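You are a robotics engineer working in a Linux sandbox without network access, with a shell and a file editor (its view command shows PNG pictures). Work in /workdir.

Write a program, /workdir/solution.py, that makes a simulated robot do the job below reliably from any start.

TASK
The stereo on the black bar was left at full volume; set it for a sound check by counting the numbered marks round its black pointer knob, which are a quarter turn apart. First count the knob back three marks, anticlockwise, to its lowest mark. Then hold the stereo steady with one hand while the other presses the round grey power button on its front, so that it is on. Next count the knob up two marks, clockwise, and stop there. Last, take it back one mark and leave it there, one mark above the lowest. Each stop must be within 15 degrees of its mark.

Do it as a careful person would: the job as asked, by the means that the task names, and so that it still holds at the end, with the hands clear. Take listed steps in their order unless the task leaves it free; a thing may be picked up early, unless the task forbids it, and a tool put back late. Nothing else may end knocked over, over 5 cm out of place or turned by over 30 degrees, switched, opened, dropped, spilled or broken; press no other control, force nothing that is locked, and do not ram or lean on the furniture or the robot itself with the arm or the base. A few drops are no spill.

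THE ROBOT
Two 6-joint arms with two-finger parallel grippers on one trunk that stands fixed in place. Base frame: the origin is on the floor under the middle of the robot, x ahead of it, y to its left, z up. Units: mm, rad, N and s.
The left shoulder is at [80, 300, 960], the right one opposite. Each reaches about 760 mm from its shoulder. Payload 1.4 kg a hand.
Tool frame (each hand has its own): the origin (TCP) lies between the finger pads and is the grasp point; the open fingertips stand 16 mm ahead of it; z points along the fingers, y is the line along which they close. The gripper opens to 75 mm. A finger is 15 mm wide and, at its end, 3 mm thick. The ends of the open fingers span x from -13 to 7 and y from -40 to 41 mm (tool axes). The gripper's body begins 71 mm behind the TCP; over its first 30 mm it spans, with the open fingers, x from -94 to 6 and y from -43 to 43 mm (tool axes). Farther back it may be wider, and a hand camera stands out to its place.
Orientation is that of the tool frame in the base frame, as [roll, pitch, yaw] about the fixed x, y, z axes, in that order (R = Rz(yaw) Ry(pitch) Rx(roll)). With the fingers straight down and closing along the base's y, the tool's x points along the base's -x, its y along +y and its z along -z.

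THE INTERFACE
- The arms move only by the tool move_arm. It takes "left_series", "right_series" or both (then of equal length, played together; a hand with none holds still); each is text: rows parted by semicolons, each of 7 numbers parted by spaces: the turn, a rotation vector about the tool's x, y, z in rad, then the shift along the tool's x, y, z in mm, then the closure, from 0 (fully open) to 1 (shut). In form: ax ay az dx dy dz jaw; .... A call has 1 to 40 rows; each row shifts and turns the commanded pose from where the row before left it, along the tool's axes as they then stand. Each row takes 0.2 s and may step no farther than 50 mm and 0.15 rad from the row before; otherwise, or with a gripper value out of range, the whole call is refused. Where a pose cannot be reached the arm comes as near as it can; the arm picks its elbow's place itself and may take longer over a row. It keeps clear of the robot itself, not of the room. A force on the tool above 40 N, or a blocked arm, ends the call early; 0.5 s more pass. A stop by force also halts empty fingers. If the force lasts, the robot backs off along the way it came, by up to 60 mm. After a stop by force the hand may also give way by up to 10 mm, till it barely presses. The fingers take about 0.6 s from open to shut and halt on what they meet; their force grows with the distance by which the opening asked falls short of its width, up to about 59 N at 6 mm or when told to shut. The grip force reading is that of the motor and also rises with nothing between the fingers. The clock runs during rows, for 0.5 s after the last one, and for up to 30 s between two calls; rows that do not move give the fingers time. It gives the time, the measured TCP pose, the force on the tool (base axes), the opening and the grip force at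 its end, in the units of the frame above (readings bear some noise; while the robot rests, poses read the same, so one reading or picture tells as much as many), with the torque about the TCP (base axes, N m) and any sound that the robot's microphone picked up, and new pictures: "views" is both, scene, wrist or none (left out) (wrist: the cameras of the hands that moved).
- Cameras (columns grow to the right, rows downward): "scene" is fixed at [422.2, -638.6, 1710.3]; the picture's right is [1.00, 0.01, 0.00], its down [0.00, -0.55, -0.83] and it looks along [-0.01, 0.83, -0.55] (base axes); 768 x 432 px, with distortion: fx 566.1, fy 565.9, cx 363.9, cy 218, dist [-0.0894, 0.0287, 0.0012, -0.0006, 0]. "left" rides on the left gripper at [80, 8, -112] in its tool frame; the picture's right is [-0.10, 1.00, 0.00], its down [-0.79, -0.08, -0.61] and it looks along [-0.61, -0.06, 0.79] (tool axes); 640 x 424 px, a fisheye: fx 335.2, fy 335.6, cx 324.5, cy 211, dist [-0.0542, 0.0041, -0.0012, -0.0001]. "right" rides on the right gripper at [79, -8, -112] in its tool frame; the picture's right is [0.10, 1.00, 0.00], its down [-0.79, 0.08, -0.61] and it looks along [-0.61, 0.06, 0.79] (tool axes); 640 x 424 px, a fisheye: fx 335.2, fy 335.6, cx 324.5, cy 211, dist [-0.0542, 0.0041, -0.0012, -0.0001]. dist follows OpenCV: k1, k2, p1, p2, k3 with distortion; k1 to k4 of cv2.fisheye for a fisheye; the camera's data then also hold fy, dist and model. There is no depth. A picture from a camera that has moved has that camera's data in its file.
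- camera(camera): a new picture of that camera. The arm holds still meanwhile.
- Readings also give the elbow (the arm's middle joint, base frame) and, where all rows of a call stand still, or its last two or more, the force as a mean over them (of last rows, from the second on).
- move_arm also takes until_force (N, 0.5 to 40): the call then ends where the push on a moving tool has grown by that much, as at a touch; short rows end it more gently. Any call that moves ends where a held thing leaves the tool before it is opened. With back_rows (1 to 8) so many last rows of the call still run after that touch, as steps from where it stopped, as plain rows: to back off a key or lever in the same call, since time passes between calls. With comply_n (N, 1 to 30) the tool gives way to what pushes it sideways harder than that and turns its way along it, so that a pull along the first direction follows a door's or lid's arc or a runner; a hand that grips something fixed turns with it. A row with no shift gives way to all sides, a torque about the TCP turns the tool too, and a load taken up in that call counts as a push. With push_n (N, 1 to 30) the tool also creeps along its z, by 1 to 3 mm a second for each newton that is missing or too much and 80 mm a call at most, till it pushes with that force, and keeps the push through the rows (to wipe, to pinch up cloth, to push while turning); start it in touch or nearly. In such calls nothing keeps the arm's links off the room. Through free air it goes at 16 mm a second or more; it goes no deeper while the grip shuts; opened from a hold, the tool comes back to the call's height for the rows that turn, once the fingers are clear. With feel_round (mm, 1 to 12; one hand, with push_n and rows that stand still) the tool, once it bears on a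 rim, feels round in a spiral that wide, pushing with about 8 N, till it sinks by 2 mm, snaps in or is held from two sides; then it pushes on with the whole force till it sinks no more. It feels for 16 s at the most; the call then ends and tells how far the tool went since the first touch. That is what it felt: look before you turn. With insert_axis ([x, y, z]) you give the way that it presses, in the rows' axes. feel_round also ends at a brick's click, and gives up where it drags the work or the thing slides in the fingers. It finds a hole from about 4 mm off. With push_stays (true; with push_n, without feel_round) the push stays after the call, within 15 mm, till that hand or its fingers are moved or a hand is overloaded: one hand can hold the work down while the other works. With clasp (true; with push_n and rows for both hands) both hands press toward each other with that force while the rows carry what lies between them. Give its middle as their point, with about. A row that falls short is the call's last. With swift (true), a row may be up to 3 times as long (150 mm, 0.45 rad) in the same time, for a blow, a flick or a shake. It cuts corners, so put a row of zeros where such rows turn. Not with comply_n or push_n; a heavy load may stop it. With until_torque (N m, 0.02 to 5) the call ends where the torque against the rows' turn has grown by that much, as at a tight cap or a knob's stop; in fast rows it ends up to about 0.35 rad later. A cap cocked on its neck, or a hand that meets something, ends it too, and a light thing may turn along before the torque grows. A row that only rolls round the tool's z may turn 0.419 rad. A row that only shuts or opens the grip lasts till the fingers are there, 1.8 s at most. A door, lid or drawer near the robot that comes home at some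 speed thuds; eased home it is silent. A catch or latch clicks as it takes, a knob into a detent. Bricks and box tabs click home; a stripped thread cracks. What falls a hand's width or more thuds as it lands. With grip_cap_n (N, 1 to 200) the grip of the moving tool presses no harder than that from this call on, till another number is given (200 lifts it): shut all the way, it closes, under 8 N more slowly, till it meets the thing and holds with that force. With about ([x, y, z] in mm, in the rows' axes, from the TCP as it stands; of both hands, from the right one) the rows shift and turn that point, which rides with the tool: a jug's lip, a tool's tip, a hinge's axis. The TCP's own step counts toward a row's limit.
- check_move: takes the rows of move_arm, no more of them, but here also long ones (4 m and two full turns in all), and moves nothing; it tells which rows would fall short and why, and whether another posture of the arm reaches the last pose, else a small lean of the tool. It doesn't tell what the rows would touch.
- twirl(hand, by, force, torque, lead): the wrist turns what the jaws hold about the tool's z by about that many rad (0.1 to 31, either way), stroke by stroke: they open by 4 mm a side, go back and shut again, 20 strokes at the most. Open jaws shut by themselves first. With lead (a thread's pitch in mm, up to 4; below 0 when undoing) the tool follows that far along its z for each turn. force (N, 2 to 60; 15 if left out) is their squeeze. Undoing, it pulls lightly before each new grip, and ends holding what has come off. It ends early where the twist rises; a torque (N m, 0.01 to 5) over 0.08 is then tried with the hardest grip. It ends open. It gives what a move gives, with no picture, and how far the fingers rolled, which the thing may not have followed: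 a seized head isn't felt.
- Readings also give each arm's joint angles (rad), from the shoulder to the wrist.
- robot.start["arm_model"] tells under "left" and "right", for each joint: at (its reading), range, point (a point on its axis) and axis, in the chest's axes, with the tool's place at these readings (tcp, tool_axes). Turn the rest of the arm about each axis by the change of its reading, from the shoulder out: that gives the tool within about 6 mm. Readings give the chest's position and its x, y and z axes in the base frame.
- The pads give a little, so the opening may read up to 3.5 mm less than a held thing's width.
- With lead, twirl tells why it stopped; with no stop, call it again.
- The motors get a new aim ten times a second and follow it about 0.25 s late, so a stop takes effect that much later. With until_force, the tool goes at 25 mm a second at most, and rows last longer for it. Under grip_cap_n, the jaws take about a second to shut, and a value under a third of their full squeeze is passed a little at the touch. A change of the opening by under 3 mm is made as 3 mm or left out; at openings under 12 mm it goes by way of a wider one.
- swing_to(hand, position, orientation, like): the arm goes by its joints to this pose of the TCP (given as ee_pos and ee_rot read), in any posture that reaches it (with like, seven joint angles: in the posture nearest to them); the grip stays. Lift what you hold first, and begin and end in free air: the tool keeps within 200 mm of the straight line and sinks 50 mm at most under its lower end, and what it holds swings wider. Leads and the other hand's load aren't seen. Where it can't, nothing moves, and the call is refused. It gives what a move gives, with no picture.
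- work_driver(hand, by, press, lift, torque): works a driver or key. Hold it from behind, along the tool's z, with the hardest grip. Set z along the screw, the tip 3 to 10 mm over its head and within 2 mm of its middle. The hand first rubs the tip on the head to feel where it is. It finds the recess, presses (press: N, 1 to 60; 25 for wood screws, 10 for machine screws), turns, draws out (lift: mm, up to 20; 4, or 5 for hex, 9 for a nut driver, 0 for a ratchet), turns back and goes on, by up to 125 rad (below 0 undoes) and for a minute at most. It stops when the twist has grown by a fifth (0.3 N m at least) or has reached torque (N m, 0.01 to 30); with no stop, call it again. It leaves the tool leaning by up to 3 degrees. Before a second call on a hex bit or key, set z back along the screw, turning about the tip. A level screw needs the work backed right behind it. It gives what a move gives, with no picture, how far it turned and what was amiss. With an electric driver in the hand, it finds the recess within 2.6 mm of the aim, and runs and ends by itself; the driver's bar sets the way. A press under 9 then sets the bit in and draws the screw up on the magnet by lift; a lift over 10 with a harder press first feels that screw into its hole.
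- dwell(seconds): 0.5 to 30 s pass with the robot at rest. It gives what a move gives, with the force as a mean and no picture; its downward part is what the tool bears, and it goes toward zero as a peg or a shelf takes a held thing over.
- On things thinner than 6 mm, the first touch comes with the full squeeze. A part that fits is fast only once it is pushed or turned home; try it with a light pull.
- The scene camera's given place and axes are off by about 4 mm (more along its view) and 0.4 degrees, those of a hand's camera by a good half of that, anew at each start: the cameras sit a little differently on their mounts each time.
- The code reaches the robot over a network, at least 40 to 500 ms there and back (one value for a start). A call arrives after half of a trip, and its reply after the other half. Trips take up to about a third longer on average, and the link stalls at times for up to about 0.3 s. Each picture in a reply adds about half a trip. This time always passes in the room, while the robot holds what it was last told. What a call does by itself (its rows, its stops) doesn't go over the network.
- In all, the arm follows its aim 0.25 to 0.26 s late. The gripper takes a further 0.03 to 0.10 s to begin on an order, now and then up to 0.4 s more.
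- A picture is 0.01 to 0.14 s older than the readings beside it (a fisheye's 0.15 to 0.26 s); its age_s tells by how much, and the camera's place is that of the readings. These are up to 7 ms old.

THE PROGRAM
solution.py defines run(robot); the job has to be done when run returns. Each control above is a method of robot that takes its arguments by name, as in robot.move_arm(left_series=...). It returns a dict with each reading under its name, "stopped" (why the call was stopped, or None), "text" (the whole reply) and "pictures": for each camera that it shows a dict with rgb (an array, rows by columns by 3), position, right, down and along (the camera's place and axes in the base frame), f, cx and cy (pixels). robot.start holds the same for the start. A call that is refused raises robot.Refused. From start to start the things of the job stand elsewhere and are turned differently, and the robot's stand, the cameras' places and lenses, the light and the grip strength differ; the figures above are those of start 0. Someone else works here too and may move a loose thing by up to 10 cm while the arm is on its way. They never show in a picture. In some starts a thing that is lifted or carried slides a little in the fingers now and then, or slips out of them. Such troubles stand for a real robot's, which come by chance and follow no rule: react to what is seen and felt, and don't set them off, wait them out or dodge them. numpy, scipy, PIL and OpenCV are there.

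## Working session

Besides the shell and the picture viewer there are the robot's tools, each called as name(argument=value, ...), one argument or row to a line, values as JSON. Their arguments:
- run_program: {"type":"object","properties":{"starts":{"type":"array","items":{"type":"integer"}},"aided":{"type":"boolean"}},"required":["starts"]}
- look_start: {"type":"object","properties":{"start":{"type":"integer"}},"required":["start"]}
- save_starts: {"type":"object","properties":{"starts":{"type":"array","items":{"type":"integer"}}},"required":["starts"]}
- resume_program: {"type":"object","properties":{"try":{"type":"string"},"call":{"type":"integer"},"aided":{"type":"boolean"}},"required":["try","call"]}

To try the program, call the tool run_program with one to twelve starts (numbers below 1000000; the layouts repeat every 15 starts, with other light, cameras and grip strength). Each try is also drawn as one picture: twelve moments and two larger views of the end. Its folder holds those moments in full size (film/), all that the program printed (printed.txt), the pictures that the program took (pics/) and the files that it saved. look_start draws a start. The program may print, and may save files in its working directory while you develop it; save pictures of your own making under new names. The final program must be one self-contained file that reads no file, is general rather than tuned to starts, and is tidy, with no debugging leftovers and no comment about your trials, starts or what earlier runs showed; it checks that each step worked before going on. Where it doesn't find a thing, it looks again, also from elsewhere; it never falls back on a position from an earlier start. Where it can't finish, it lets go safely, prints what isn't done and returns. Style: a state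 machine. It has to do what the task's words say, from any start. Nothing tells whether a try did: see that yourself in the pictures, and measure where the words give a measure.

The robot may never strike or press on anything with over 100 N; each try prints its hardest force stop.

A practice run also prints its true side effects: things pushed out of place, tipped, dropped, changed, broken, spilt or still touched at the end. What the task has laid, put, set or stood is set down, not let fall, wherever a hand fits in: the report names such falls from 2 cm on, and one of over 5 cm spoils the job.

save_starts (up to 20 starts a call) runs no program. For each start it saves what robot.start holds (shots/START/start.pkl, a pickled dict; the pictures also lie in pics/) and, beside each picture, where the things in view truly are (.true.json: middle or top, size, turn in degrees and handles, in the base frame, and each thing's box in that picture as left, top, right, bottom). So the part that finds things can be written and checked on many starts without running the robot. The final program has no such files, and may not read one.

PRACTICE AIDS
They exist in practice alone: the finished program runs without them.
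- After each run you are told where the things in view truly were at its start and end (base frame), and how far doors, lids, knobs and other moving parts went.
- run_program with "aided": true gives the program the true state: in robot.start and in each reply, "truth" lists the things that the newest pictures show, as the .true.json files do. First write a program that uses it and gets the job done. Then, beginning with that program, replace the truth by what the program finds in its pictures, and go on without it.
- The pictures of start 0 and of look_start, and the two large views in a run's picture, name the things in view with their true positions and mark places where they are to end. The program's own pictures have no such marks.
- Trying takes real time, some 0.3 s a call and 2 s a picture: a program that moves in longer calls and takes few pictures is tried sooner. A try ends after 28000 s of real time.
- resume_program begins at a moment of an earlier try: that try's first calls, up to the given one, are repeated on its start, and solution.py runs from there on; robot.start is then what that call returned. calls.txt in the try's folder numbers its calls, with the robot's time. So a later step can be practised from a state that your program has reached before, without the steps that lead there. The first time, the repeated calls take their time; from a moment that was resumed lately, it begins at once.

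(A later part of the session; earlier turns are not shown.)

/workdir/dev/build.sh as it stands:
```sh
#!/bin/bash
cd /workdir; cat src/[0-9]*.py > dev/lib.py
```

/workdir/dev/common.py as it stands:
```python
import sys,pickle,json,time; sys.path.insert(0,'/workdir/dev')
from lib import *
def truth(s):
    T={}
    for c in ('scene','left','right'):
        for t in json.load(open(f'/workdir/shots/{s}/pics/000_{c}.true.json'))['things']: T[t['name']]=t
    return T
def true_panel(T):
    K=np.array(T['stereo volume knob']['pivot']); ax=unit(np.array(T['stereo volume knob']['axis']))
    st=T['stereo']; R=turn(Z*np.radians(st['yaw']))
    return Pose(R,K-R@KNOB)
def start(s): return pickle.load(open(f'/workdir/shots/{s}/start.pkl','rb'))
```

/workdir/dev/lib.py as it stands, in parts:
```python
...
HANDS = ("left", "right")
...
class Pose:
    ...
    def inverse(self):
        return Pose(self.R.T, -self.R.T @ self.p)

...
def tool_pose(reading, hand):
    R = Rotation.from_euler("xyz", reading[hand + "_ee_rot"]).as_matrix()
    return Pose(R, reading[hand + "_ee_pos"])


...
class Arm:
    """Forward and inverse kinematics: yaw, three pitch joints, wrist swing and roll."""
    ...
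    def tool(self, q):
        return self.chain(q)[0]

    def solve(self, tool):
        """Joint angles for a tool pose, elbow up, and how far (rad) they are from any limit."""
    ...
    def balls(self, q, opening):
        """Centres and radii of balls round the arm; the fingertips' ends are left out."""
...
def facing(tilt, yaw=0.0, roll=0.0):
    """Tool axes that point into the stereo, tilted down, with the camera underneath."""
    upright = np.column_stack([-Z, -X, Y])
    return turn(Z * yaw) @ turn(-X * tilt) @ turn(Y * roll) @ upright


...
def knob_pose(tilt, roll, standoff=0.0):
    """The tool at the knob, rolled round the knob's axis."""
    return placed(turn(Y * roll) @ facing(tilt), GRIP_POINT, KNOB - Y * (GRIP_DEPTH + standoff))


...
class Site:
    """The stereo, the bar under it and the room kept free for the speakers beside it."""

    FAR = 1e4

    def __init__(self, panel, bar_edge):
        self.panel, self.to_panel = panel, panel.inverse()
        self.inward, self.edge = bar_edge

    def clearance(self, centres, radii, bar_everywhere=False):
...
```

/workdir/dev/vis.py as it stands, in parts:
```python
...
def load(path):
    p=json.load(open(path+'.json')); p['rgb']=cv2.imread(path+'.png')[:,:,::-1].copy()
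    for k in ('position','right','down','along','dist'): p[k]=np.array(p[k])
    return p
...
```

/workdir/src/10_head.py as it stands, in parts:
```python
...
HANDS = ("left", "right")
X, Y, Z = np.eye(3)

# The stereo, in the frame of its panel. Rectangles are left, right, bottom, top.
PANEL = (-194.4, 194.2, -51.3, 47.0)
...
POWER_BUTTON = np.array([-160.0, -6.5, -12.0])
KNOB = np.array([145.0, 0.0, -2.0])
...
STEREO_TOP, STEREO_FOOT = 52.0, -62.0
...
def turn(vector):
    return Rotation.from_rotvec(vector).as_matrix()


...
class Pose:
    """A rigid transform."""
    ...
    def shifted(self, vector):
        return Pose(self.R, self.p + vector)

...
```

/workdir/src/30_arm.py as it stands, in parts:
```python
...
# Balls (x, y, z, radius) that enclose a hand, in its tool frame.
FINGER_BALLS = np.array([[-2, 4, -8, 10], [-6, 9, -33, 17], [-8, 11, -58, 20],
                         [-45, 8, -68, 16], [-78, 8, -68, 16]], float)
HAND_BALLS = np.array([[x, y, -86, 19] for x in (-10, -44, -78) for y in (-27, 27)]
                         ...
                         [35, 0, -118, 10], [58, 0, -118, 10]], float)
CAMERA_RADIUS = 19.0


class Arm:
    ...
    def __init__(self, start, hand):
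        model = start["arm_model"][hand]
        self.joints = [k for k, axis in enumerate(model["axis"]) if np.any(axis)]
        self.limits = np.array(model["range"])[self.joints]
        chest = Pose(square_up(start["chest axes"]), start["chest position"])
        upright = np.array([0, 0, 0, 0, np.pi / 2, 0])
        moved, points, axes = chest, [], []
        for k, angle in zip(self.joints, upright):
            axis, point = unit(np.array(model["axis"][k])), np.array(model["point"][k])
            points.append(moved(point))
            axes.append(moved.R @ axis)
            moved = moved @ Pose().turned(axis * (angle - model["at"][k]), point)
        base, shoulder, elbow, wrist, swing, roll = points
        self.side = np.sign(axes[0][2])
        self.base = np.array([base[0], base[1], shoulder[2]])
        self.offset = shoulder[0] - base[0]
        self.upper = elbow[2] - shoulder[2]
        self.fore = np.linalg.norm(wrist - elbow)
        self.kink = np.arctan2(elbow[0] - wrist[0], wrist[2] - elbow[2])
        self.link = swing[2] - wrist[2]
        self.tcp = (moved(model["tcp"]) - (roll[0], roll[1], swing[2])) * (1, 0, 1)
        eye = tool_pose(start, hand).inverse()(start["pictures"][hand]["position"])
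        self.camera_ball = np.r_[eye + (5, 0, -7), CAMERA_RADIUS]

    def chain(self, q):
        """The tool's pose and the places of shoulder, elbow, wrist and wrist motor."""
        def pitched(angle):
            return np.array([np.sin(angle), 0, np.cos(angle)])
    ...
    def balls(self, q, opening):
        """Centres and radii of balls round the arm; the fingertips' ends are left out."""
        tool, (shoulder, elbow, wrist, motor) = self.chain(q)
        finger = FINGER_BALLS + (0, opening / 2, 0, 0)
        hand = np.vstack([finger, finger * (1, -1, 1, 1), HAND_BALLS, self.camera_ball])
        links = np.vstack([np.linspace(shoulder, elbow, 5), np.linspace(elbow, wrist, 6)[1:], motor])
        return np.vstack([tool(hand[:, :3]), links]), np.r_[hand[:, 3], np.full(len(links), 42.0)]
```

View /workdir/dev/z.png

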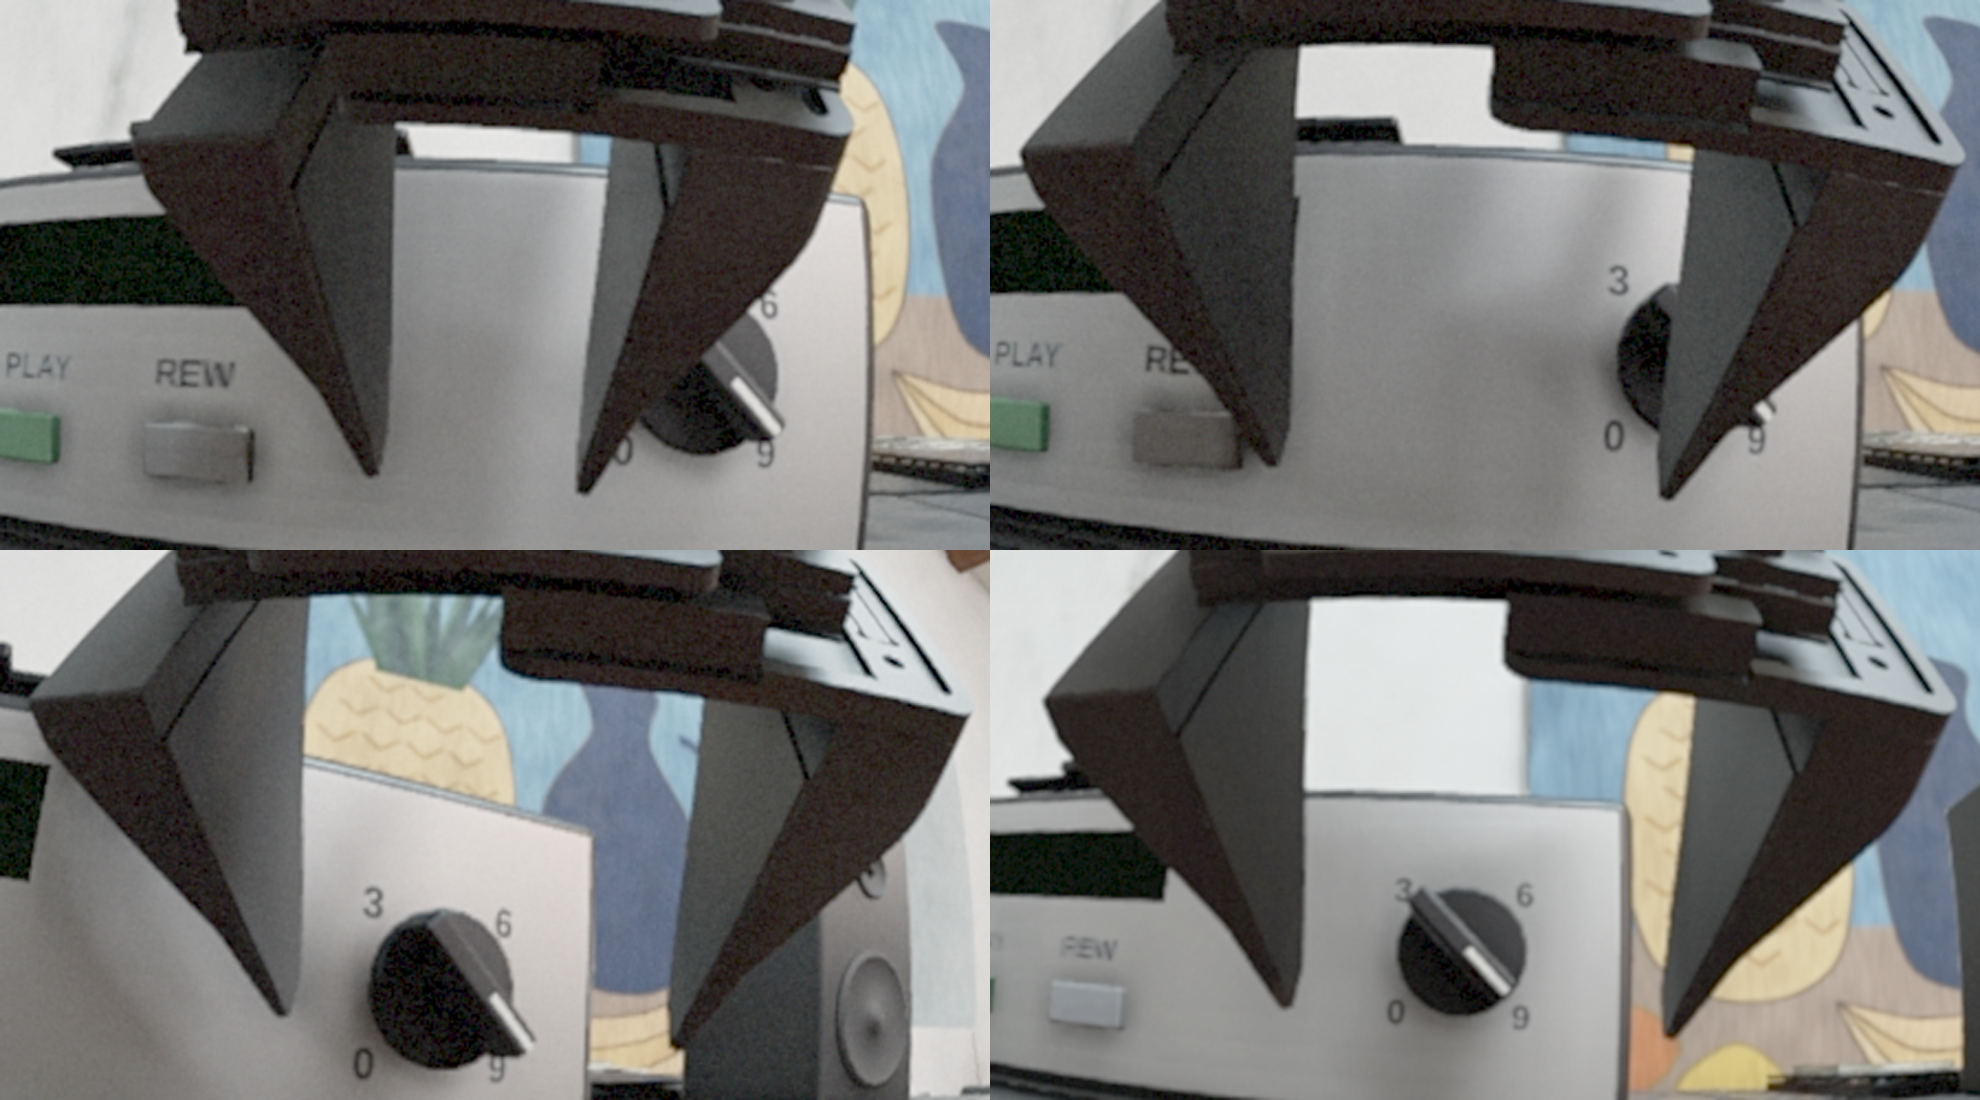

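View /workdir/dev/z2.png

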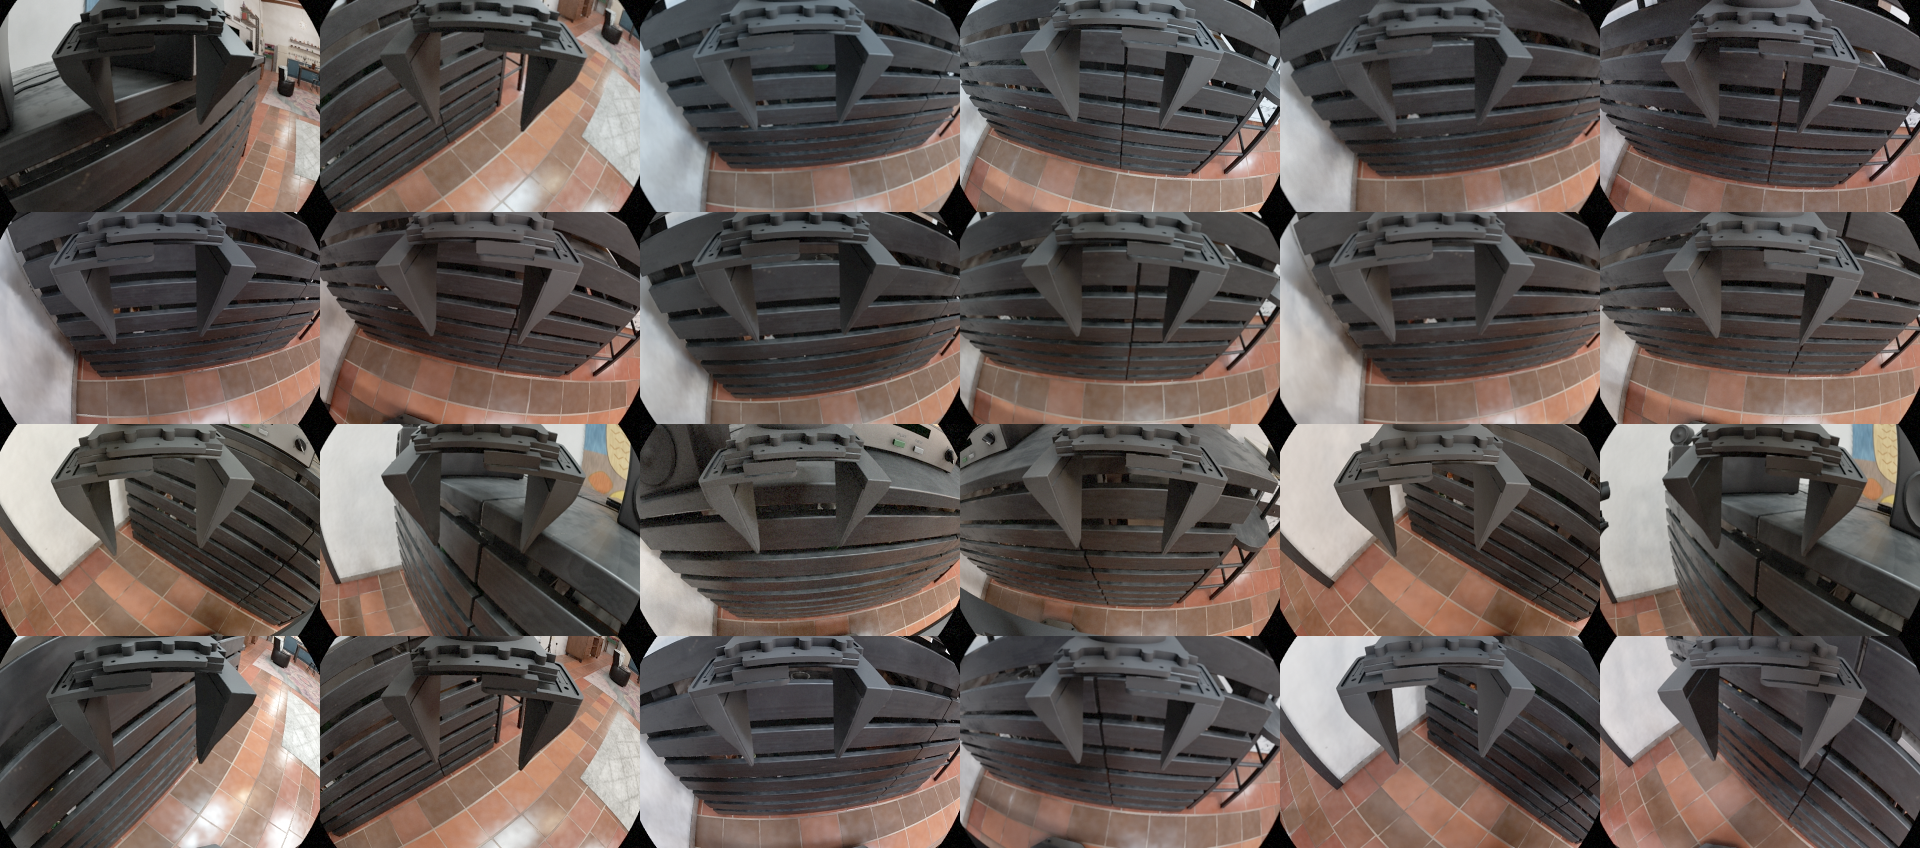

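```bash
cd /workdir/dev; cat > t13.py <<'E'
from common import *
np.set_printoptions(suppress=True,precision=2,linewidth=200)
E=pickle.load(open('edges.pkl','rb'))
for s in range(15):
    d=start(s); T=truth(s); P=true_panel(T); site=Site(P,E[s])
    print(s,'panel',P.p.round(),round(T['stereo']['yaw']),'edge',np.round(E[s][0],2),E[s][1])
    for h in HANDS:
        a=Arm(d,h); q,sp=a.solve(tool_pose(d,h)); home=np.array([q[0],-0.65,1.95,0.95,np.pi/2,0])
        cl=[site.clearance(*a.balls(q+(home-q)*t,75)) for t in np.linspace(0,1,6)]
        print('   ',h,d[h+'_ee_pos'],q,'clear',np.round(cl), 'home',a.tool(home).p.round())
    print('    ',[(n,P.inverse()(t['centre']).round().tolist(),t.get('size')) for n,t in T.items() if not n.startswith('stereo')])
print(a.limits)
E
python3 t13.py
```

```text
0 panel [ 539.  115. 1097.] -44 edge [0.02 1.   0.  ] 16.0
    left [307.3, 300.2, 1034.3] [ 0.01 -0.37  1.94  1.07  1.58 -0.  ] clear [12. 20. 25. 24. 26. 31.] home [ 300.  299. 1108.]
    right [396.1, -303.1, 884.3] [-0.01  0.47  1.63  1.05  1.58 -0.01] clear [289. 308. 327. 353. 385. 424.] home [ 300. -301. 1108.]
     [('loudspeaker', [-497.0, 117.0, 38.0], [170.0, 150.0, 200.0]), ('speaker lead', [-340.0, 308.0, -58.0], None), ('round speaker', [-497.0, 107.0, 208.0], [132.0, 80.0, 141.0])]
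1 panel [ 647.   69. 1097.] -83 edge [0.13 0.99 0.  ] -18.0
    left [397.8, 302.9, 885.7] [-0.01  0.46  1.63  1.05  1.58 -0.  ] clear [ 83. 117. 166. 216. 263. 317.] home [ 300.  301. 1108.]
    right [393.7, -301.0, 884.5] [ 0.    0.47  1.63  1.06  1.58 -0.  ] clear [ 83. 136. 183. 239. 284. 331.] home [ 299. -300. 1108.]
     []
2 panel [ 551.  -61. 1096.] -89 edge [0.02 1.   0.  ] 28.0
    left [396.7, 299.5, 889.3] [ 0.01  0.46  1.62  1.07  1.58 -0.01] clear [ 37.  90. 137. 179. 219. 268.] home [ 300.  299. 1108.]
    right [397.4, -297.7, 887.6] [ 0.    0.47  1.62  1.06  1.57 -0.  ] clear [ 21.  52. 102. 148. 196. 250.] home [ 300. -299. 1108.]
     [('loudspeaker', [-559.0, 128.0, 39.0], [170.0, 150.0, 200.0])]
3 panel [ 624. -117. 1097.] -87 edge [0.05 1.   0.  ] 4.0
    left [397.2, 300.7, 884.3] [-0.    0.47  1.63  1.04  1.56 -0.01] clear [ 85. 138. 185. 241. 286. 333.] home [ 299.  301. 1108.]
    right [399.0, -297.6, 883.7] [ 0.01  0.47  1.63  1.04  1.57 -0.  ] clear [ 84. 123. 173. 224. 271. 326.] home [ 299. -299. 1108.]
     [('loudspeaker', [-561.0, 125.0, 38.0], [170.0, 150.0, 200.0])]
4 panel [ 611.   19. 1097.] -83 edge [0.12 0.99 0.  ] -34.0
    left [397.1, 302.6, 893.6] [-0.    0.46  1.6   1.08  1.58 -0.  ] clear [ 35.  96. 140. 185. 231. 284.] home [ 300.  301. 1108.]
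    right [398.3, -297.2, 884.4] [ 0.    0.47  1.63  1.04  1.56 -0.01] clear [ 34.  95. 138. 190. 235. 284.] home [ 300. -299. 1108.]
     [('loudspeaker', [-470.0, 117.0, 38.0], [170.0, 150.0, 200.0])]
5 panel [ 584. -106. 1097.] -95 edge [-0.1  1.   0. ] -6.0
    left [397.8, 299.0, 884.7] [ 0.01  0.47  1.63  1.04  1.57 -0.01] clear [ 31.  84. 131. 186. 231. 280.] home [ 299.  299. 1108.]
    right [398.5, -297.3, 883.7] [ 0.01  0.47  1.63  1.04  1.57 -0.  ] clear [ 21.  56. 107. 162. 209. 264.] home [ 300. -299. 1108.]
     [('loudspeaker', [-511.0, 42.0, 38.0], [170.0, 150.0, 200.0])]
6 panel [ 641.  -41. 1097.] -141 edge [-0.1   0.99  0.  ] -4.0
    left [305.3, 300.3, 1030.0] [ 0.    0.08  1.54  1.52  1.58 -0.  ] clear [368. 382. 392. 403. 417. 434.] home [ 300.  299. 1108.]
    right [307.4, -298.1, 1035.1] [ 0.01 -0.37  1.94  1.07  1.57 -0.  ] clear [-4.  1.  7. 14. 21. 29.] home [ 300. -299. 1108.]
     [('loudspeaker', [543.0, 326.0, 55.0], [150.0, 150.0, 235.0]), ('speaker lead', [356.0, 370.0, -58.0], None), ('taped carton', [548.0, 277.0, -347.0], [200.0, 200.0, 100.0])]
7 panel [ 499.   38. 1097.] -93 edge [-0.06  1.    0.  ] -120.0
    left [305.9, 300.0, 1032.4] [ 0.    0.09  1.53  1.53  1.58 -0.01] clear [30. 35. 45. 58. 75. 96.] home [ 300.  299. 1109.]
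    right [236.7, -463.8, 1034.9] [-0.63  0.02  1.58  1.53  1.58 -0.63] clear [ 31.  52.  76.  84.  95. 109.] home [ 253. -442. 1109.]
     [('loudspeaker', [579.0, 181.0, 55.0], [150.0, 150.0, 235.0]), ('round speaker', [-460.0, -63.0, 208.0], [132.0, 80.0, 141.0]), ('speaker lead', [-331.0, 196.0, -58.0], None)]
8 panel [ 638.  -53. 1097.] -141 edge [-0.09  1.    0.  ] -10.0
    left [397.5, 297.9, 884.6] [ 0.    0.47  1.63  1.04  1.57 -0.  ] clear [294. 318. 342. 377. 407. 442.] home [ 300.  299. 1108.]
    right [306.2, -300.2, 1034.5] [-0.01 -0.37  1.94  1.07  1.56 -0.  ] clear [-12.  -7.  -1.   5.  12.  20.] home [ 300. -301. 1108.]
     [('loudspeaker', [533.0, 319.0, 55.0], [150.0, 150.0, 235.0]), ('speaker lead', [345.0, 369.0, -58.0], None), ('taped carton', [538.0, 270.0, -347.0], [200.0, 200.0, 100.0])]
9 panel [ 574.  159. 1097.] -44 edge [0.01 1.   0.  ] 10.0
    left [298.4, 244.3, 884.0] [0.19 0.13 2.07 0.93 1.56 0.19] clear [ 23.  31.  39.  54.  81. 115.] home [ 295.  254. 1108.]
    right [396.1, -299.9, 884.4] [ 0.    0.47  1.63  1.05  1.58 -0.  ] clear [342. 362. 381. 407. 440. 478.] home [ 300. -299. 1108.]
     [('enamel cup', [-183.0, 226.0, -442.0], [113.0, 74.0, 70.0]), ('bar gate door', [-209.0, 37.0, -603.0], None), ('loudspeaker', [-541.0, 112.0, 38.0], [170.0, 150.0, 200.0])]
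10 panel [ 467.   41. 1097.] -82 edge [0.14 0.99 0.  ] 12.0
    left [303.4, 302.2, 888.6] [-0.01  0.13  2.05  0.96  1.57 -0.01] clear [ 27.  35.  49.  66.  94. 136.] home [ 299.  301. 1108.]
    right [306.8, -298.8, 884.5] [ 0.    0.14  2.06  0.93  1.56 -0.  ] clear [ 27.  62.  88. 123. 150. 187.] home [ 299. -300. 1108.]
     [('bar gate door', [-218.0, 66.0, -603.0], None), ('taped carton', [518.0, 163.0, -347.0], [200.0, 200.0, 100.0]), ('enamel cup', [-169.0, 250.0, -442.0], [113.0, 74.0, 70.0])]
11 panel [ 602. -166. 1097.] -137 edge [-0.03  1.    0.  ] -16.0
    left [397.5, 301.0, 885.4] [ 0.    0.47  1.63  1.05  1.58 -0.  ] clear [342. 367. 390. 426. 467. 498.] home [ 299.  300. 1108.]
    right [300.4, -245.8, 884.1] [0.19 0.13 2.07 0.93 1.57 0.19] clear [ 36.  37.  46.  79.  94. 111.] home [ 295. -255. 1108.]
     []
12 panel [ 539.  -52. 1097.] -96 edge [-0.11  0.99  0.  ] -164.0
    left [299.0, 243.8, 1032.4] [0.19 0.08 1.53 1.53 1.56 0.19] clear [11. 17. 28. 41. 58. 78.] home [ 295.  254. 1108.]
    right [238.3, -461.4, 1034.5] [-0.63  0.02  1.58  1.53  1.57 -0.63] clear [ 26.  48.  72.  79.  90. 105.] home [ 254. -441. 1108.]
     [('loudspeaker', [-442.0, -116.0, 38.0], [170.0, 150.0, 200.0]), ('round speaker', [-441.0, -126.0, 208.0], [132.0, 80.0, 141.0]), ('speaker lead', [-319.0, 142.0, -58.0], None)]
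13 panel [ 476.  -28. 1097.] -88 edge [0.03 1.   0.  ] 0.0
    left [306.7, 298.6, 885.0] [ 0.    0.14  2.06  0.94  1.57 -0.  ] clear [ 21.  56.  82. 116. 144. 181.] home [ 300.  299. 1108.]
    right [306.1, -300.4, 884.4] [-0.    0.14  2.06  0.94  1.57 -0.01] clear [ 26.  69.  88. 110. 138. 181.] home [ 300. -301. 1108.]
     [('loudspeaker', [-475.0, 111.0, 38.0], [170.0, 150.0, 200.0])]
14 panel [ 522. -166. 1097.] -84 edge [0.1 1.  0. ] 6.0
    left [306.1, 302.1, 884.8] [-0.    0.14  2.07  0.93  1.58 -0.  ] clear [ 72. 106. 132. 167. 195. 232.] home [ 300.  301. 1108.]
    right [307.1, -299.0, 884.7] [ 0.    0.14  2.06  0.93  1.56 -0.  ] clear [ 76.  97. 124. 154. 183. 226.] home [ 300. -300. 1108.]
     [('loudspeaker', [-503.0, 152.0, 38.0], [170.0, 150.0, 200.0])]
[[-2.58  3.02]
 [-1.54  2.06]
 [ 0.03  3.05]
 [-1.54  1.54]
 [ 0.03  3.11]
 [-2.06  2.06]]
```

```bash
cd /workdir; cat > src/40_plan.py <<'E'
# ---------------------------------------------------------------- planning

GRIP_POINT = np.array([-1.0, 0.0, 9.0])    # tool point that is put on the knob's axis
FINGERTIP = np.array([1.0, 0.0, 15.5])     # tool point that presses
GRIP_DEPTH = 17.0                          # the grip point's distance from the panel
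KNOB_OPENING = 62.0
STROKE = np.pi / 4                         # the hand rolls this far to either side of upright
NEAR, FAR_OFF = 20.0, 60.0                 # distances from the work for aiming and for a first look
HOVER = 40.0                               # height over the stereo from which the holding hand sinks


def facing(tilt, yaw=0.0):
    """Tool axes that point into the stereo, tilted down, with the camera underneath."""
    return turn(Z * yaw) @ turn(-X * tilt) @ np.column_stack([-Z, -X, Y])


def placed(R, tool_point, target):
    return Pose(R, target - R @ tool_point)


def knob_pose(tilt, roll, standoff=0.0):
    """The tool at the knob, rolled round the knob's axis."""
    return placed(turn(Y * roll) @ facing(tilt), GRIP_POINT, KNOB - Y * (GRIP_DEPTH + standoff))


def box_distance(points, low, high):
    beyond = np.maximum(np.subtract(low, points), np.subtract(points, high))
    return np.linalg.norm(np.maximum(beyond, 0), axis=1) + np.minimum(beyond.max(axis=1), 0)


def gap(balls, other_balls):
    distances = np.linalg.norm(balls[:, None, :3] - other_balls[:, :3], axis=2)
    return (distances - balls[:, 3:] - other_balls[:, 3]).min()


class Site:
    """The stereo, the bar under it and the room kept free for the speakers beside it."""

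    def __init__(self, panel, bar_edge):
        self.panel, self.to_panel = panel, panel.inverse()
        self.inward, self.edge = bar_edge

    def clearance(self, balls):
        far, points = 1e4, self.to_panel(balls[:, :3])
        on_bar = np.column_stack([np.abs(points[:, 0]), points @ self.inward - self.edge, points[:, 2]])
        distances = [box_distance(points, (-200, 0, STEREO_FOOT), (200, 260, STEREO_TOP)),
                     box_distance(points, (-72, 12, 0), (72, 140, 74)),
                     box_distance(on_bar, (-far, 0, -far), (far, far, STEREO_FOOT)),
                     box_distance(on_bar, (345, 20, -far), (far, far, 290))]
        return (np.min(distances, axis=0) - balls[:, 3]).min()


class Stance:
    """How one arm does a step: the poses it passes after leaving home, and what it has to spare.

    The ease is 1 with all the wanted joint travel and clearance, and below 0 if it can't be done.
    """

    def __init__(self, site, arm, poses, opening, liking, **details):
        self.arm, self.poses, self.details = arm, poses, details
        solutions = [arm.solve(site.panel @ pose) for pose in poses]
        self.ease = min(1.0, min(spare for _, spare in solutions) / 0.25)
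        if self.ease > 0:
            work = [arm.balls(q, opening) for q, _ in solutions]
            way = [arm.balls(q, opening) for q in np.linspace(arm.home, solutions[0][0], 7)[1:-1]]
            self.at_work, self.swept = work[-1], np.vstack(work + way)
            on_way = site.clearance(np.vstack(way)) - min(0, site.clearance(arm.at_home) - 25)
            self.ease = min(self.ease, site.clearance(np.vstack(work)) / 25, on_way / 25)
        self.merit = self.ease + liking


def feasible(stances, arms, count):
    """The best stances that keep clear of the other arm at its home."""
    stances = sorted((s for s in stances if s.ease > 0), key=lambda s: -s.merit)[:count]
    for stance in stances:
        other = next(arm for arm in arms if arm is not stance.arm)
        stance.merit -= max(0.0, stance.ease - gap(stance.swept, other.at_home) / 50)
    return [s for s in stances if s.merit > -0.3]


def plan_knob(site, arms):
    """The stance with which a stroke on the knob has most to spare."""
    rolls = np.linspace(-STROKE - 0.1, STROKE + 0.1, 5)
    stances = [Stance(site, arm, [knob_pose(tilt, 0, FAR_OFF)]
                      + [knob_pose(tilt, roll, standoff) for standoff in (NEAR + 10, 0) for roll in rolls],
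                      KNOB_OPENING, -0.2 * abs(tilt - 0.45), tilt=tilt)
               for arm, tilt in product(arms, np.radians(np.arange(-5, 41, 2.5)))]
    return max(feasible(stances, arms, 20), key=lambda s: s.merit, default=None)


def plan_power(site, arms):
    """Stances for holding the stereo down and for pressing its power button."""
    holds, presses = [], []
    for arm in arms:
        stances = []
        for tilt, yaw, x, y in product(np.radians([40, 50, 60]), np.radians(np.arange(-75, 76, 15)),
                                       (-140, 140), (45, 70)):
            contact = placed(facing(tilt, yaw), FINGERTIP, np.array([x, y, STEREO_TOP]))
            hover = contact.shifted(Z * HOVER)
            poses = [hover.shifted(-Y * (y + 70)), hover, contact.shifted(Z * 8)]
            stances.append(Stance(site, arm, poses, 0.0, 0.003 * (y - 70) - 0.15 * abs(yaw) - 0.2 * abs(tilt - 0.87),
                                  contact=contact))
        holds += feasible(stances, arms, 60)
        stances = []
        for tilt, yaw in product(np.radians(np.arange(0, 36, 5)), np.radians(np.arange(-35, 36, 5))):
            contact = placed(facing(tilt, yaw), FINGERTIP, POWER_BUTTON)
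            poses = [contact.shifted(-Y * standoff) for standoff in (FAR_OFF, NEAR, 0)]
            stances.append(Stance(site, arm, poses, 0.0, -0.5 * abs(yaw) - 0.3 * abs(tilt - 0.3), contact=contact))
        presses += feasible(stances, arms, 12)
    pairs = []
    for hold, press in product(holds, presses):
        if hold.arm is not press.arm:
            apart = min(1.0, gap(hold.at_work, press.swept) / 60)
            if apart > 0.3:
                pairs.append((min(hold.merit, press.merit, apart) + 0.3 * (hold.merit + press.merit), hold, press))
    return max(pairs, key=lambda pair: pair[0])[1:] if pairs else None


E
python3 - <<'E'
import re
p='/workdir/src/30_arm.py'; s=open(p).read()
s=s.replace('''FINGER_BALLS = np.array([[-2, 4, -8, 10], [-6, 9, -33, 17], [-8, 11, -58, 20],
                         [-45, 8, -68, 16], [-78, 8, -68, 16]], float)''','''FINGER_BALLS = np.array([[-6, 9, -33, 17], [-8, 11, -58, 20], [-45, 8, -68, 16], [-78, 8, -68, 16]], float)''')
s=s.replace('''CAMERA_RADIUS = 19.0
''','''CAMERA_RADIUS = 19.0
DRAWN_IN = np.array([-0.65, 1.95, 0.95, np.pi / 2, 0.0])    # all joints but the first, at home
''')
s=s.replace('''        model = start["arm_model"][hand]
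''','''        self.hand, model = hand, start["arm_model"][hand]
''')
s=s.replace('''CAMERA_RADIUS]

''','''CAMERA_RADIUS]
        self.home = np.r_[self.solve(tool_pose(start, hand))[0][0], DRAWN_IN]
        self.at_home = self.balls(self.home, FULL_OPENING)

''')
s=s.replace('''"""Centres and radii of balls round the arm; the fingertips' ends are left out."""''','''"""Balls (x, y, z, radius) round the arm; the fingertips are left out."""''')
s=s.replace('''        return np.vstack([tool(hand[:, :3]), links]), np.r_[hand[:, 3], np.full(len(links), 42.0)]''','''        radii = np.r_[hand[:, 3], np.full(len(links), 42.0)]
        return np.column_stack([np.vstack([tool(hand[:, :3]), links]), radii])''')
open(p,'w').write(s)
p='/workdir/src/10_head.py'; s=open(p).read()
s=s.replace('''X, Y, Z = np.eye(3)
''','''X, Y, Z = np.eye(3)
FULL_OPENING = 75.0
''')
open(p,'w').write(s)
E
bash dev/build.sh; cd dev; cat > t14.py <<'E'
from common import *
np.set_printoptions(suppress=True,precision=2,linewidth=200)
E=pickle.load(open('edges.pkl','rb'))
def desc(st):
    c=st.details['contact']; z=c.R[:,2]
    return '%s ease %.2f merit %.2f tilt %.0f yaw %.0f at %s'%(st.arm.hand,st.ease,st.merit,np.degrees(np.arcsin(-z[2])),np.degrees(np.arctan2(-z[0],z[1])),c(FINGERTIP).round())
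for s in range(15):
    d=start(s); T=truth(s); P=true_panel(T); site=Site(P,E[s]); arms=[Arm(d,h) for h in HANDS]
    t=time.time(); k=plan_knob(site,arms); t1=time.time(); pr=plan_power(site,arms); t2=time.time()
    print(s,'knob',k and (k.arm.hand,round(k.ease,2),round(k.merit,2),round(np.degrees(k.details['tilt']),1)),round(t1-t,1),round(t2-t1,1))
    if pr: print('    hold',desc(pr[0]),'| press',desc(pr[1]),'| gap %.0f'%gap(pr[0].at_work,pr[1].swept))
E
python3 t14.py
```

```text
0 knob ('right', 1.0, np.float64(0.96), np.float64(15.0)) 0.1 0.2
    hold left ease 0.96 merit 0.81 tilt 40 yaw -45 at [-140.   70.   52.] | press right ease 1.00 merit 0.96 tilt 10 yaw -0 at [-160.   -6.  -12.] | gap 52
1 knob ('right', 1.0, np.float64(0.98), np.float64(20.0)) 0.1 0.2
2 knob ('right', 1.0, np.float64(1.0), np.float64(25.0)) 0.1 0.2
3 knob ('right', 1.0, np.float64(1.0), np.float64(25.0)) 0.1 0.2
4 knob ('right', 1.0, np.float64(1.0), np.float64(25.0)) 0.1 0.2
5 knob ('right', 1.0, np.float64(1.0), np.float64(25.0)) 0.1 0.2
6 knob ('left', 1.0, np.float64(1.0), np.float64(25.0)) 0.1 0.1
7 knob ('left', np.float64(0.62), np.float64(0.56), np.float64(7.5)) 0.1 0.2
8 knob ('left', 1.0, np.float64(1.0), np.float64(25.0)) 0.1 0.1
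9 knob ('right', 1.0, np.float64(0.92), np.float64(2.5)) 0.0 0.2
    hold left ease 0.66 merit 0.43 tilt 40 yaw -45 at [-140.   45.   52.] | press right ease 1.00 merit 0.79 tilt -0 yaw 5 at [-160.   -6.  -12.] | gap 56
10 knob ('right', 1.0, np.float64(1.0), np.float64(25.0)) 0.1 0.2
    hold left ease 0.57 merit 0.38 tilt 40 yaw -30 at [-140.   45.   52.] | press right ease 1.00 merit 0.74 tilt 15 yaw 20 at [-160.   -6.  -12.] | gap 25
11 knob ('left', 1.0, np.float64(0.79), np.float64(-5.0)) 0.0 0.1
    hold right ease 0.11 merit -0.11 tilt 40 yaw 45 at [140.  45.  52.] | press left ease 0.72 merit 0.49 tilt -0 yaw 15 at [-160.   -7.  -12.] | gap 253
12 knob ('right', 1.0, np.float64(0.99), np.float64(27.5)) 0.1 0.2
13 knob ('right', 1.0, np.float64(1.0), np.float64(25.0)) 0.1 0.2
14 knob ('right', 1.0, np.float64(1.0), np.float64(25.0)) 0.1 0.3
```

```bash
cd /workdir; sed -i 's/np.radians(\[40, 50, 60\])/np.radians([15, 25, 35, 45, 60])/; s/0.2 \* abs(tilt - 0.87)/0.2 * abs(tilt - 0.7)/' src/40_plan.py; bash dev/build.sh; cd dev; python3 t14.py
```

```text
0 knob ('right', 1.0, np.float64(0.96), np.float64(15.0)) 0.1 0.3
    hold left ease 0.98 merit 0.85 tilt 35 yaw -45 at [-140.   70.   52.] | press right ease 1.00 merit 0.96 tilt 10 yaw -0 at [-160.   -6.  -12.] | gap 51
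1 knob ('right', 1.0, np.float64(0.98), np.float64(20.0)) 0.1 0.2
2 knob ('right', 1.0, np.float64(1.0), np.float64(25.0)) 0.1 0.4
    hold right ease 0.71 merit 0.59 tilt 25 yaw -0 at [140.  45.  52.] | press left ease 1.00 merit 0.99 tilt 15 yaw -0 at [-160.   -7.  -12.] | gap 213
3 knob ('right', 1.0, np.float64(1.0), np.float64(25.0)) 0.1 0.3
    hold right ease 0.41 merit 0.25 tilt 15 yaw -0 at [140.  45.  52.] | press left ease 1.00 merit 0.99 tilt 15 yaw -0 at [-160.   -7.  -12.] | gap 207
4 knob ('right', 1.0, np.float64(1.0), np.float64(25.0)) 0.1 0.3
    hold left ease 0.41 merit 0.25 tilt 15 yaw -30 at [-140.   70.   52.] | press right ease 1.00 merit 0.82 tilt -0 yaw 10 at [-160.   -7.  -12.] | gap 29
5 knob ('right', 1.0, np.float64(1.0), np.float64(25.0)) 0.1 0.3
    hold right ease 0.66 merit 0.49 tilt 25 yaw 15 at [140.  45.  52.] | press left ease 1.00 merit 0.99 tilt 15 yaw -0 at [-160.   -7.  -12.] | gap 235
6 knob ('left', 1.0, np.float64(1.0), np.float64(25.0)) 0.1 0.2
    hold right ease 0.71 merit 0.54 tilt 25 yaw 45 at [140.  70.  52.] | press left ease 0.89 merit 0.53 tilt -0 yaw 30 at [-160.   -6.  -12.] | gap 234
7 knob ('left', np.float64(0.62), np.float64(0.56), np.float64(7.5)) 0.1 0.3
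    hold right ease 0.71 merit 0.62 tilt 25 yaw 15 at [140.  70.  52.] | press left ease 1.00 merit 0.96 tilt 25 yaw -0 at [-160.   -6.  -12.] | gap 235
8 knob ('left', 1.0, np.float64(1.0), np.float64(25.0)) 0.1 0.2
    hold right ease 0.71 merit 0.54 tilt 25 yaw 45 at [140.  70.  52.] | press left ease 0.85 merit 0.49 tilt -0 yaw 30 at [-160.   -6.  -12.] | gap 234
9 knob ('right', 1.0, np.float64(0.92), np.float64(2.5)) 0.0 0.3
    hold left ease 0.98 merit 0.85 tilt 35 yaw -45 at [-140.   70.   52.] | press right ease 1.00 merit 0.79 tilt -0 yaw 5 at [-160.   -6.  -12.] | gap 70
10 knob ('right', 1.0, np.float64(1.0), np.float64(25.0)) 0.1 0.5
    hold right ease 0.71 merit 0.66 tilt 25 yaw -0 at [140.  70.  52.] | press left ease 1.00 merit 0.99 tilt 15 yaw -0 at [-160.   -7.  -12.] | gap 218
11 knob ('left', 1.0, np.float64(0.79), np.float64(-5.0)) 0.0 0.2
    hold right ease 0.97 merit 0.76 tilt 35 yaw 45 at [140.  45.  52.] | press left ease 0.72 merit 0.49 tilt -0 yaw 15 at [-160.   -7.  -12.] | gap 254
12 knob ('right', 1.0, np.float64(0.99), np.float64(27.5)) 0.1 0.4
    hold right ease 0.71 merit 0.66 tilt 25 yaw -0 at [140.  70.  52.] | press left ease 1.00 merit 0.93 tilt 30 yaw -0 at [-160.   -6.  -12.] | gap 207
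13 knob ('right', 1.0, np.float64(1.0), np.float64(25.0)) 0.1 0.5
    hold right ease 0.71 merit 0.66 tilt 25 yaw -0 at [140.  70.  52.] | press left ease 1.00 merit 0.99 tilt 15 yaw -0 at [-160.   -7.  -12.] | gap 218
14 knob ('right', 1.0, np.float64(1.0), np.float64(25.0)) 0.1 0.4
    hold right ease 0.71 merit 0.66 tilt 25 yaw -0 at [140.  70.  52.] | press left ease 1.00 merit 0.99 tilt 15 yaw -0 at [-160.   -7.  -12.] | gap 169
```

```bash
cd /workdir/dev; cat > t15.py <<'E'
from common import *
np.set_printoptions(suppress=True,precision=2,linewidth=200)
E=pickle.load(open('edges.pkl','rb'))
a=Arm(start(1),'right'); print(a.base,a.offset,a.upper,a.fore,a.link,a.tcp)
for s in (1,3,4,6,11):
    d=start(s); T=truth(s); P=true_panel(T); site=Site(P,E[s]); arms=[Arm(d,h) for h in HANDS]
    for arm in arms:
      for roll in (0,-45,45,-90,90):
        res=[]
        for tilt,yaw,x,y in product((5,10,15,20,25,35),range(-60,61,15),(-160,160),(35,60)):
            c=placed(facing(np.radians(tilt),np.radians(yaw))@turn(Z*np.radians(roll)),FINGERTIP,np.array([x,y,STEREO_TOP]))
            sp=min(arm.solve(P@c.shifted(Z*h))[1] for h in (0,30))
            if sp>0:
                q=arm.solve(P@c)[0]; cl=site.clearance(arm.balls(q,0))
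                res.append((round(min(sp/.25,cl/10),2),round(sp,2),round(cl),tilt,yaw,x,y))
        res.sort(reverse=True); print(s,arm.hand,roll,[tuple(float(v) for v in r) for r in res[:2]])
E
python3 t15.py
```

```text
[  59.9 -300.   960. ] 19.999997296000068 263.99384243487657 252.31329731110085 74.02876994924372 [ 44.08   0.   166.25]
1 left 0 [(0.55, 0.14, 7.0, 20.0, -15.0, -160.0, 35.0), (0.48, 0.29, 5.0, 15.0, 0.0, -160.0, 35.0)]
1 left -45 [(0.27, 0.16, 3.0, 20.0, 15.0, -160.0, 35.0), (0.23, 0.06, 4.0, 25.0, 0.0, -160.0, 35.0)]
1 left 45 [(0.27, 0.25, 3.0, 20.0, -15.0, -160.0, 35.0), (0.19, 0.05, 4.0, 25.0, -30.0, -160.0, 35.0)]
1 left -90 [(0.09, 0.22, 1.0, 25.0, 15.0, -160.0, 35.0), (0.08, 0.36, 1.0, 25.0, 0.0, -160.0, 35.0)]
1 left 90 [(0.09, 0.32, 1.0, 25.0, -15.0, -160.0, 35.0), (0.08, 0.15, 1.0, 25.0, 0.0, -160.0, 35.0)]
1 right 0 [(0.01, 0.01, 0.0, 10.0, 15.0, 160.0, 35.0), (-0.01, 0.16, 0.0, 5.0, 0.0, 160.0, 35.0)]
1 right -45 [(-0.11, 0.12, -1.0, 10.0, 15.0, 160.0, 35.0), (-0.2, 0.29, -2.0, 5.0, 15.0, 160.0, 35.0)]
1 right 45 [(-0.11, 0.04, -1.0, 10.0, -15.0, 160.0, 35.0), (-0.2, 0.21, -2.0, 5.0, -15.0, 160.0, 35.0)]
1 right -90 [(-0.1, 0.0, -1.0, 20.0, 15.0, 160.0, 35.0), (-0.22, 0.18, -2.0, 15.0, 15.0, 160.0, 35.0)]
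1 right 90 [(-0.11, 0.04, -1.0, 20.0, 0.0, 160.0, 35.0), (-0.22, 0.15, -2.0, 15.0, -15.0, 160.0, 35.0)]
3 left 0 [(0.23, 0.07, 2.0, 15.0, -30.0, -160.0, 35.0), (0.22, 0.07, 2.0, 10.0, 0.0, -160.0, 35.0)]
3 left -45 [(-0.04, 0.11, 0.0, 15.0, 0.0, -160.0, 35.0), (-0.11, 0.07, -1.0, 10.0, 15.0, -160.0, 35.0)]
3 left 45 [(0.06, 0.07, 1.0, 15.0, -15.0, -160.0, 35.0), (-0.09, 0.19, -1.0, 15.0, -30.0, -160.0, 35.0)]
3 left -90 [(0.08, 0.03, 1.0, 25.0, 0.0, -160.0, 35.0), (-0.11, 0.22, -1.0, 20.0, 0.0, -160.0, 35.0)]
3 left 90 [(-0.1, 0.09, -1.0, 20.0, -15.0, -160.0, 35.0), (-0.12, 0.07, -1.0, 25.0, -30.0, -160.0, 35.0)]
3 right 0 [(0.5, 0.12, 8.0, 20.0, 0.0, 160.0, 35.0), (0.48, 0.33, 5.0, 15.0, 0.0, 160.0, 35.0)]
3 right -45 [(0.27, 0.25, 3.0, 20.0, 15.0, 160.0, 35.0), (0.18, 0.23, 2.0, 20.0, 0.0, 160.0, 35.0)]
3 right 45 [(0.27, 0.25, 3.0, 20.0, -15.0, 160.0, 35.0), (0.18, 0.23, 2.0, 20.0, 0.0, 160.0, 35.0)]
3 right -90 [(0.09, 0.35, 1.0, 25.0, 15.0, 160.0, 35.0), (0.08, 0.3, 1.0, 25.0, 0.0, 160.0, 35.0)]
3 right 90 [(0.09, 0.35, 1.0, 25.0, -15.0, 160.0, 35.0), (0.08, 0.29, 1.0, 25.0, 0.0, 160.0, 35.0)]
4 left 0 [(0.76, 0.23, 8.0, 20.0, 0.0, -160.0, 35.0), (0.66, 0.32, 7.0, 20.0, -15.0, -160.0, 35.0)]
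4 left -45 [(0.45, 0.23, 4.0, 25.0, 0.0, -160.0, 35.0), (0.29, 0.24, 3.0, 25.0, -15.0, -160.0, 35.0)]
4 left 45 [(0.51, 0.2, 5.0, 25.0, -15.0, -160.0, 35.0), (0.43, 0.25, 4.0, 25.0, -30.0, -160.0, 35.0)]
4 left -90 [(0.53, 0.13, 6.0, 35.0, 0.0, -160.0, 35.0), (0.45, 0.12, 4.0, 35.0, -15.0, -160.0, 35.0)]
4 left 90 [(0.47, 0.14, 5.0, 35.0, -30.0, -160.0, 35.0), (0.34, 0.08, 4.0, 35.0, -45.0, -160.0, 35.0)]
4 right 0 [(0.48, 0.18, 5.0, 15.0, 0.0, 160.0, 35.0), (0.33, 0.18, 3.0, 15.0, 15.0, 160.0, 35.0)]
4 right -45 [(0.27, 0.12, 3.0, 20.0, 15.0, 160.0, 35.0), (0.15, 0.08, 2.0, 20.0, 30.0, 160.0, 35.0)]
4 right 45 [(0.26, 0.07, 3.0, 20.0, -15.0, 160.0, 35.0), (0.18, 0.12, 2.0, 20.0, 0.0, 160.0, 35.0)]
4 right -90 [(0.09, 0.21, 1.0, 25.0, 15.0, 160.0, 35.0), (0.08, 0.07, 1.0, 25.0, 0.0, 160.0, 35.0)]
4 right 90 [(0.09, 0.18, 1.0, 25.0, -15.0, 160.0, 35.0), (0.08, 0.21, 1.0, 25.0, 0.0, 160.0, 35.0)]
6 left 0 [(0.22, 0.06, 2.0, 10.0, 0.0, 160.0, 35.0), (0.01, 0.05, 0.0, 10.0, 15.0, 160.0, 35.0)]
6 left -45 [(0.01, 0.0, 1.0, 15.0, 15.0, 160.0, 35.0), (-0.11, 0.19, -1.0, 10.0, 15.0, 160.0, 35.0)]
6 left 45 [(-0.11, 0.14, -1.0, 10.0, -15.0, 160.0, 35.0), (-0.2, 0.31, -2.0, 5.0, -15.0, 160.0, 35.0)]
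6 left -90 [(-0.1, 0.08, -1.0, 20.0, 15.0, 160.0, 35.0), (-0.22, 0.26, -2.0, 15.0, 15.0, 160.0, 35.0)]
6 left 90 [(-0.1, 0.06, -1.0, 20.0, -15.0, 160.0, 35.0), (-0.11, 0.08, -1.0, 20.0, 0.0, 160.0, 35.0)]
6 right 0 [(0.98, 0.59, 10.0, 25.0, 60.0, 160.0, 35.0), (0.98, 0.55, 10.0, 25.0, 60.0, 160.0, 60.0)]
6 right -45 [(0.97, 0.26, 10.0, 35.0, 60.0, 160.0, 35.0), (0.88, 0.22, 10.0, 35.0, 60.0, 160.0, 60.0)]
6 right 45 [(0.97, 0.32, 10.0, 35.0, 60.0, 160.0, 35.0), (0.97, 0.29, 10.0, 35.0, 45.0, 160.0, 35.0)]
6 right -90 [(0.35, 0.32, 4.0, 35.0, 45.0, 160.0, 35.0), (0.34, 0.53, 3.0, 35.0, 60.0, 160.0, 35.0)]
6 right 90 [(0.36, 0.51, 4.0, 35.0, 60.0, 160.0, 60.0), (0.36, 0.47, 4.0, 35.0, 60.0, 160.0, 35.0)]
11 left 0 []
11 left -45 []
11 left 45 []
11 left -90 []
11 left 90 []
11 right 0 [(1.66, 0.43, 17.0, 35.0, 45.0, 160.0, 35.0), (1.58, 0.39, 17.0, 35.0, 60.0, 160.0, 35.0)]
11 right -45 [(1.03, 0.4, 10.0, 35.0, 30.0, 160.0, 35.0), (0.97, 0.56, 10.0, 35.0, 60.0, 160.0, 35.0)]
11 right 45 [(0.97, 0.55, 10.0, 35.0, 45.0, 160.0, 35.0), (0.97, 0.55, 10.0, 35.0, 30.0, 160.0, 35.0)]
11 right -90 [(0.58, 0.35, 6.0, 35.0, 15.0, 160.0, 35.0), (0.47, 0.63, 5.0, 35.0, 30.0, 160.0, 35.0)]
11 right 90 [(0.36, 0.68, 4.0, 35.0, 60.0, 160.0, 35.0), (0.34, 0.57, 3.0, 35.0, 45.0, 160.0, 60.0)]
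```

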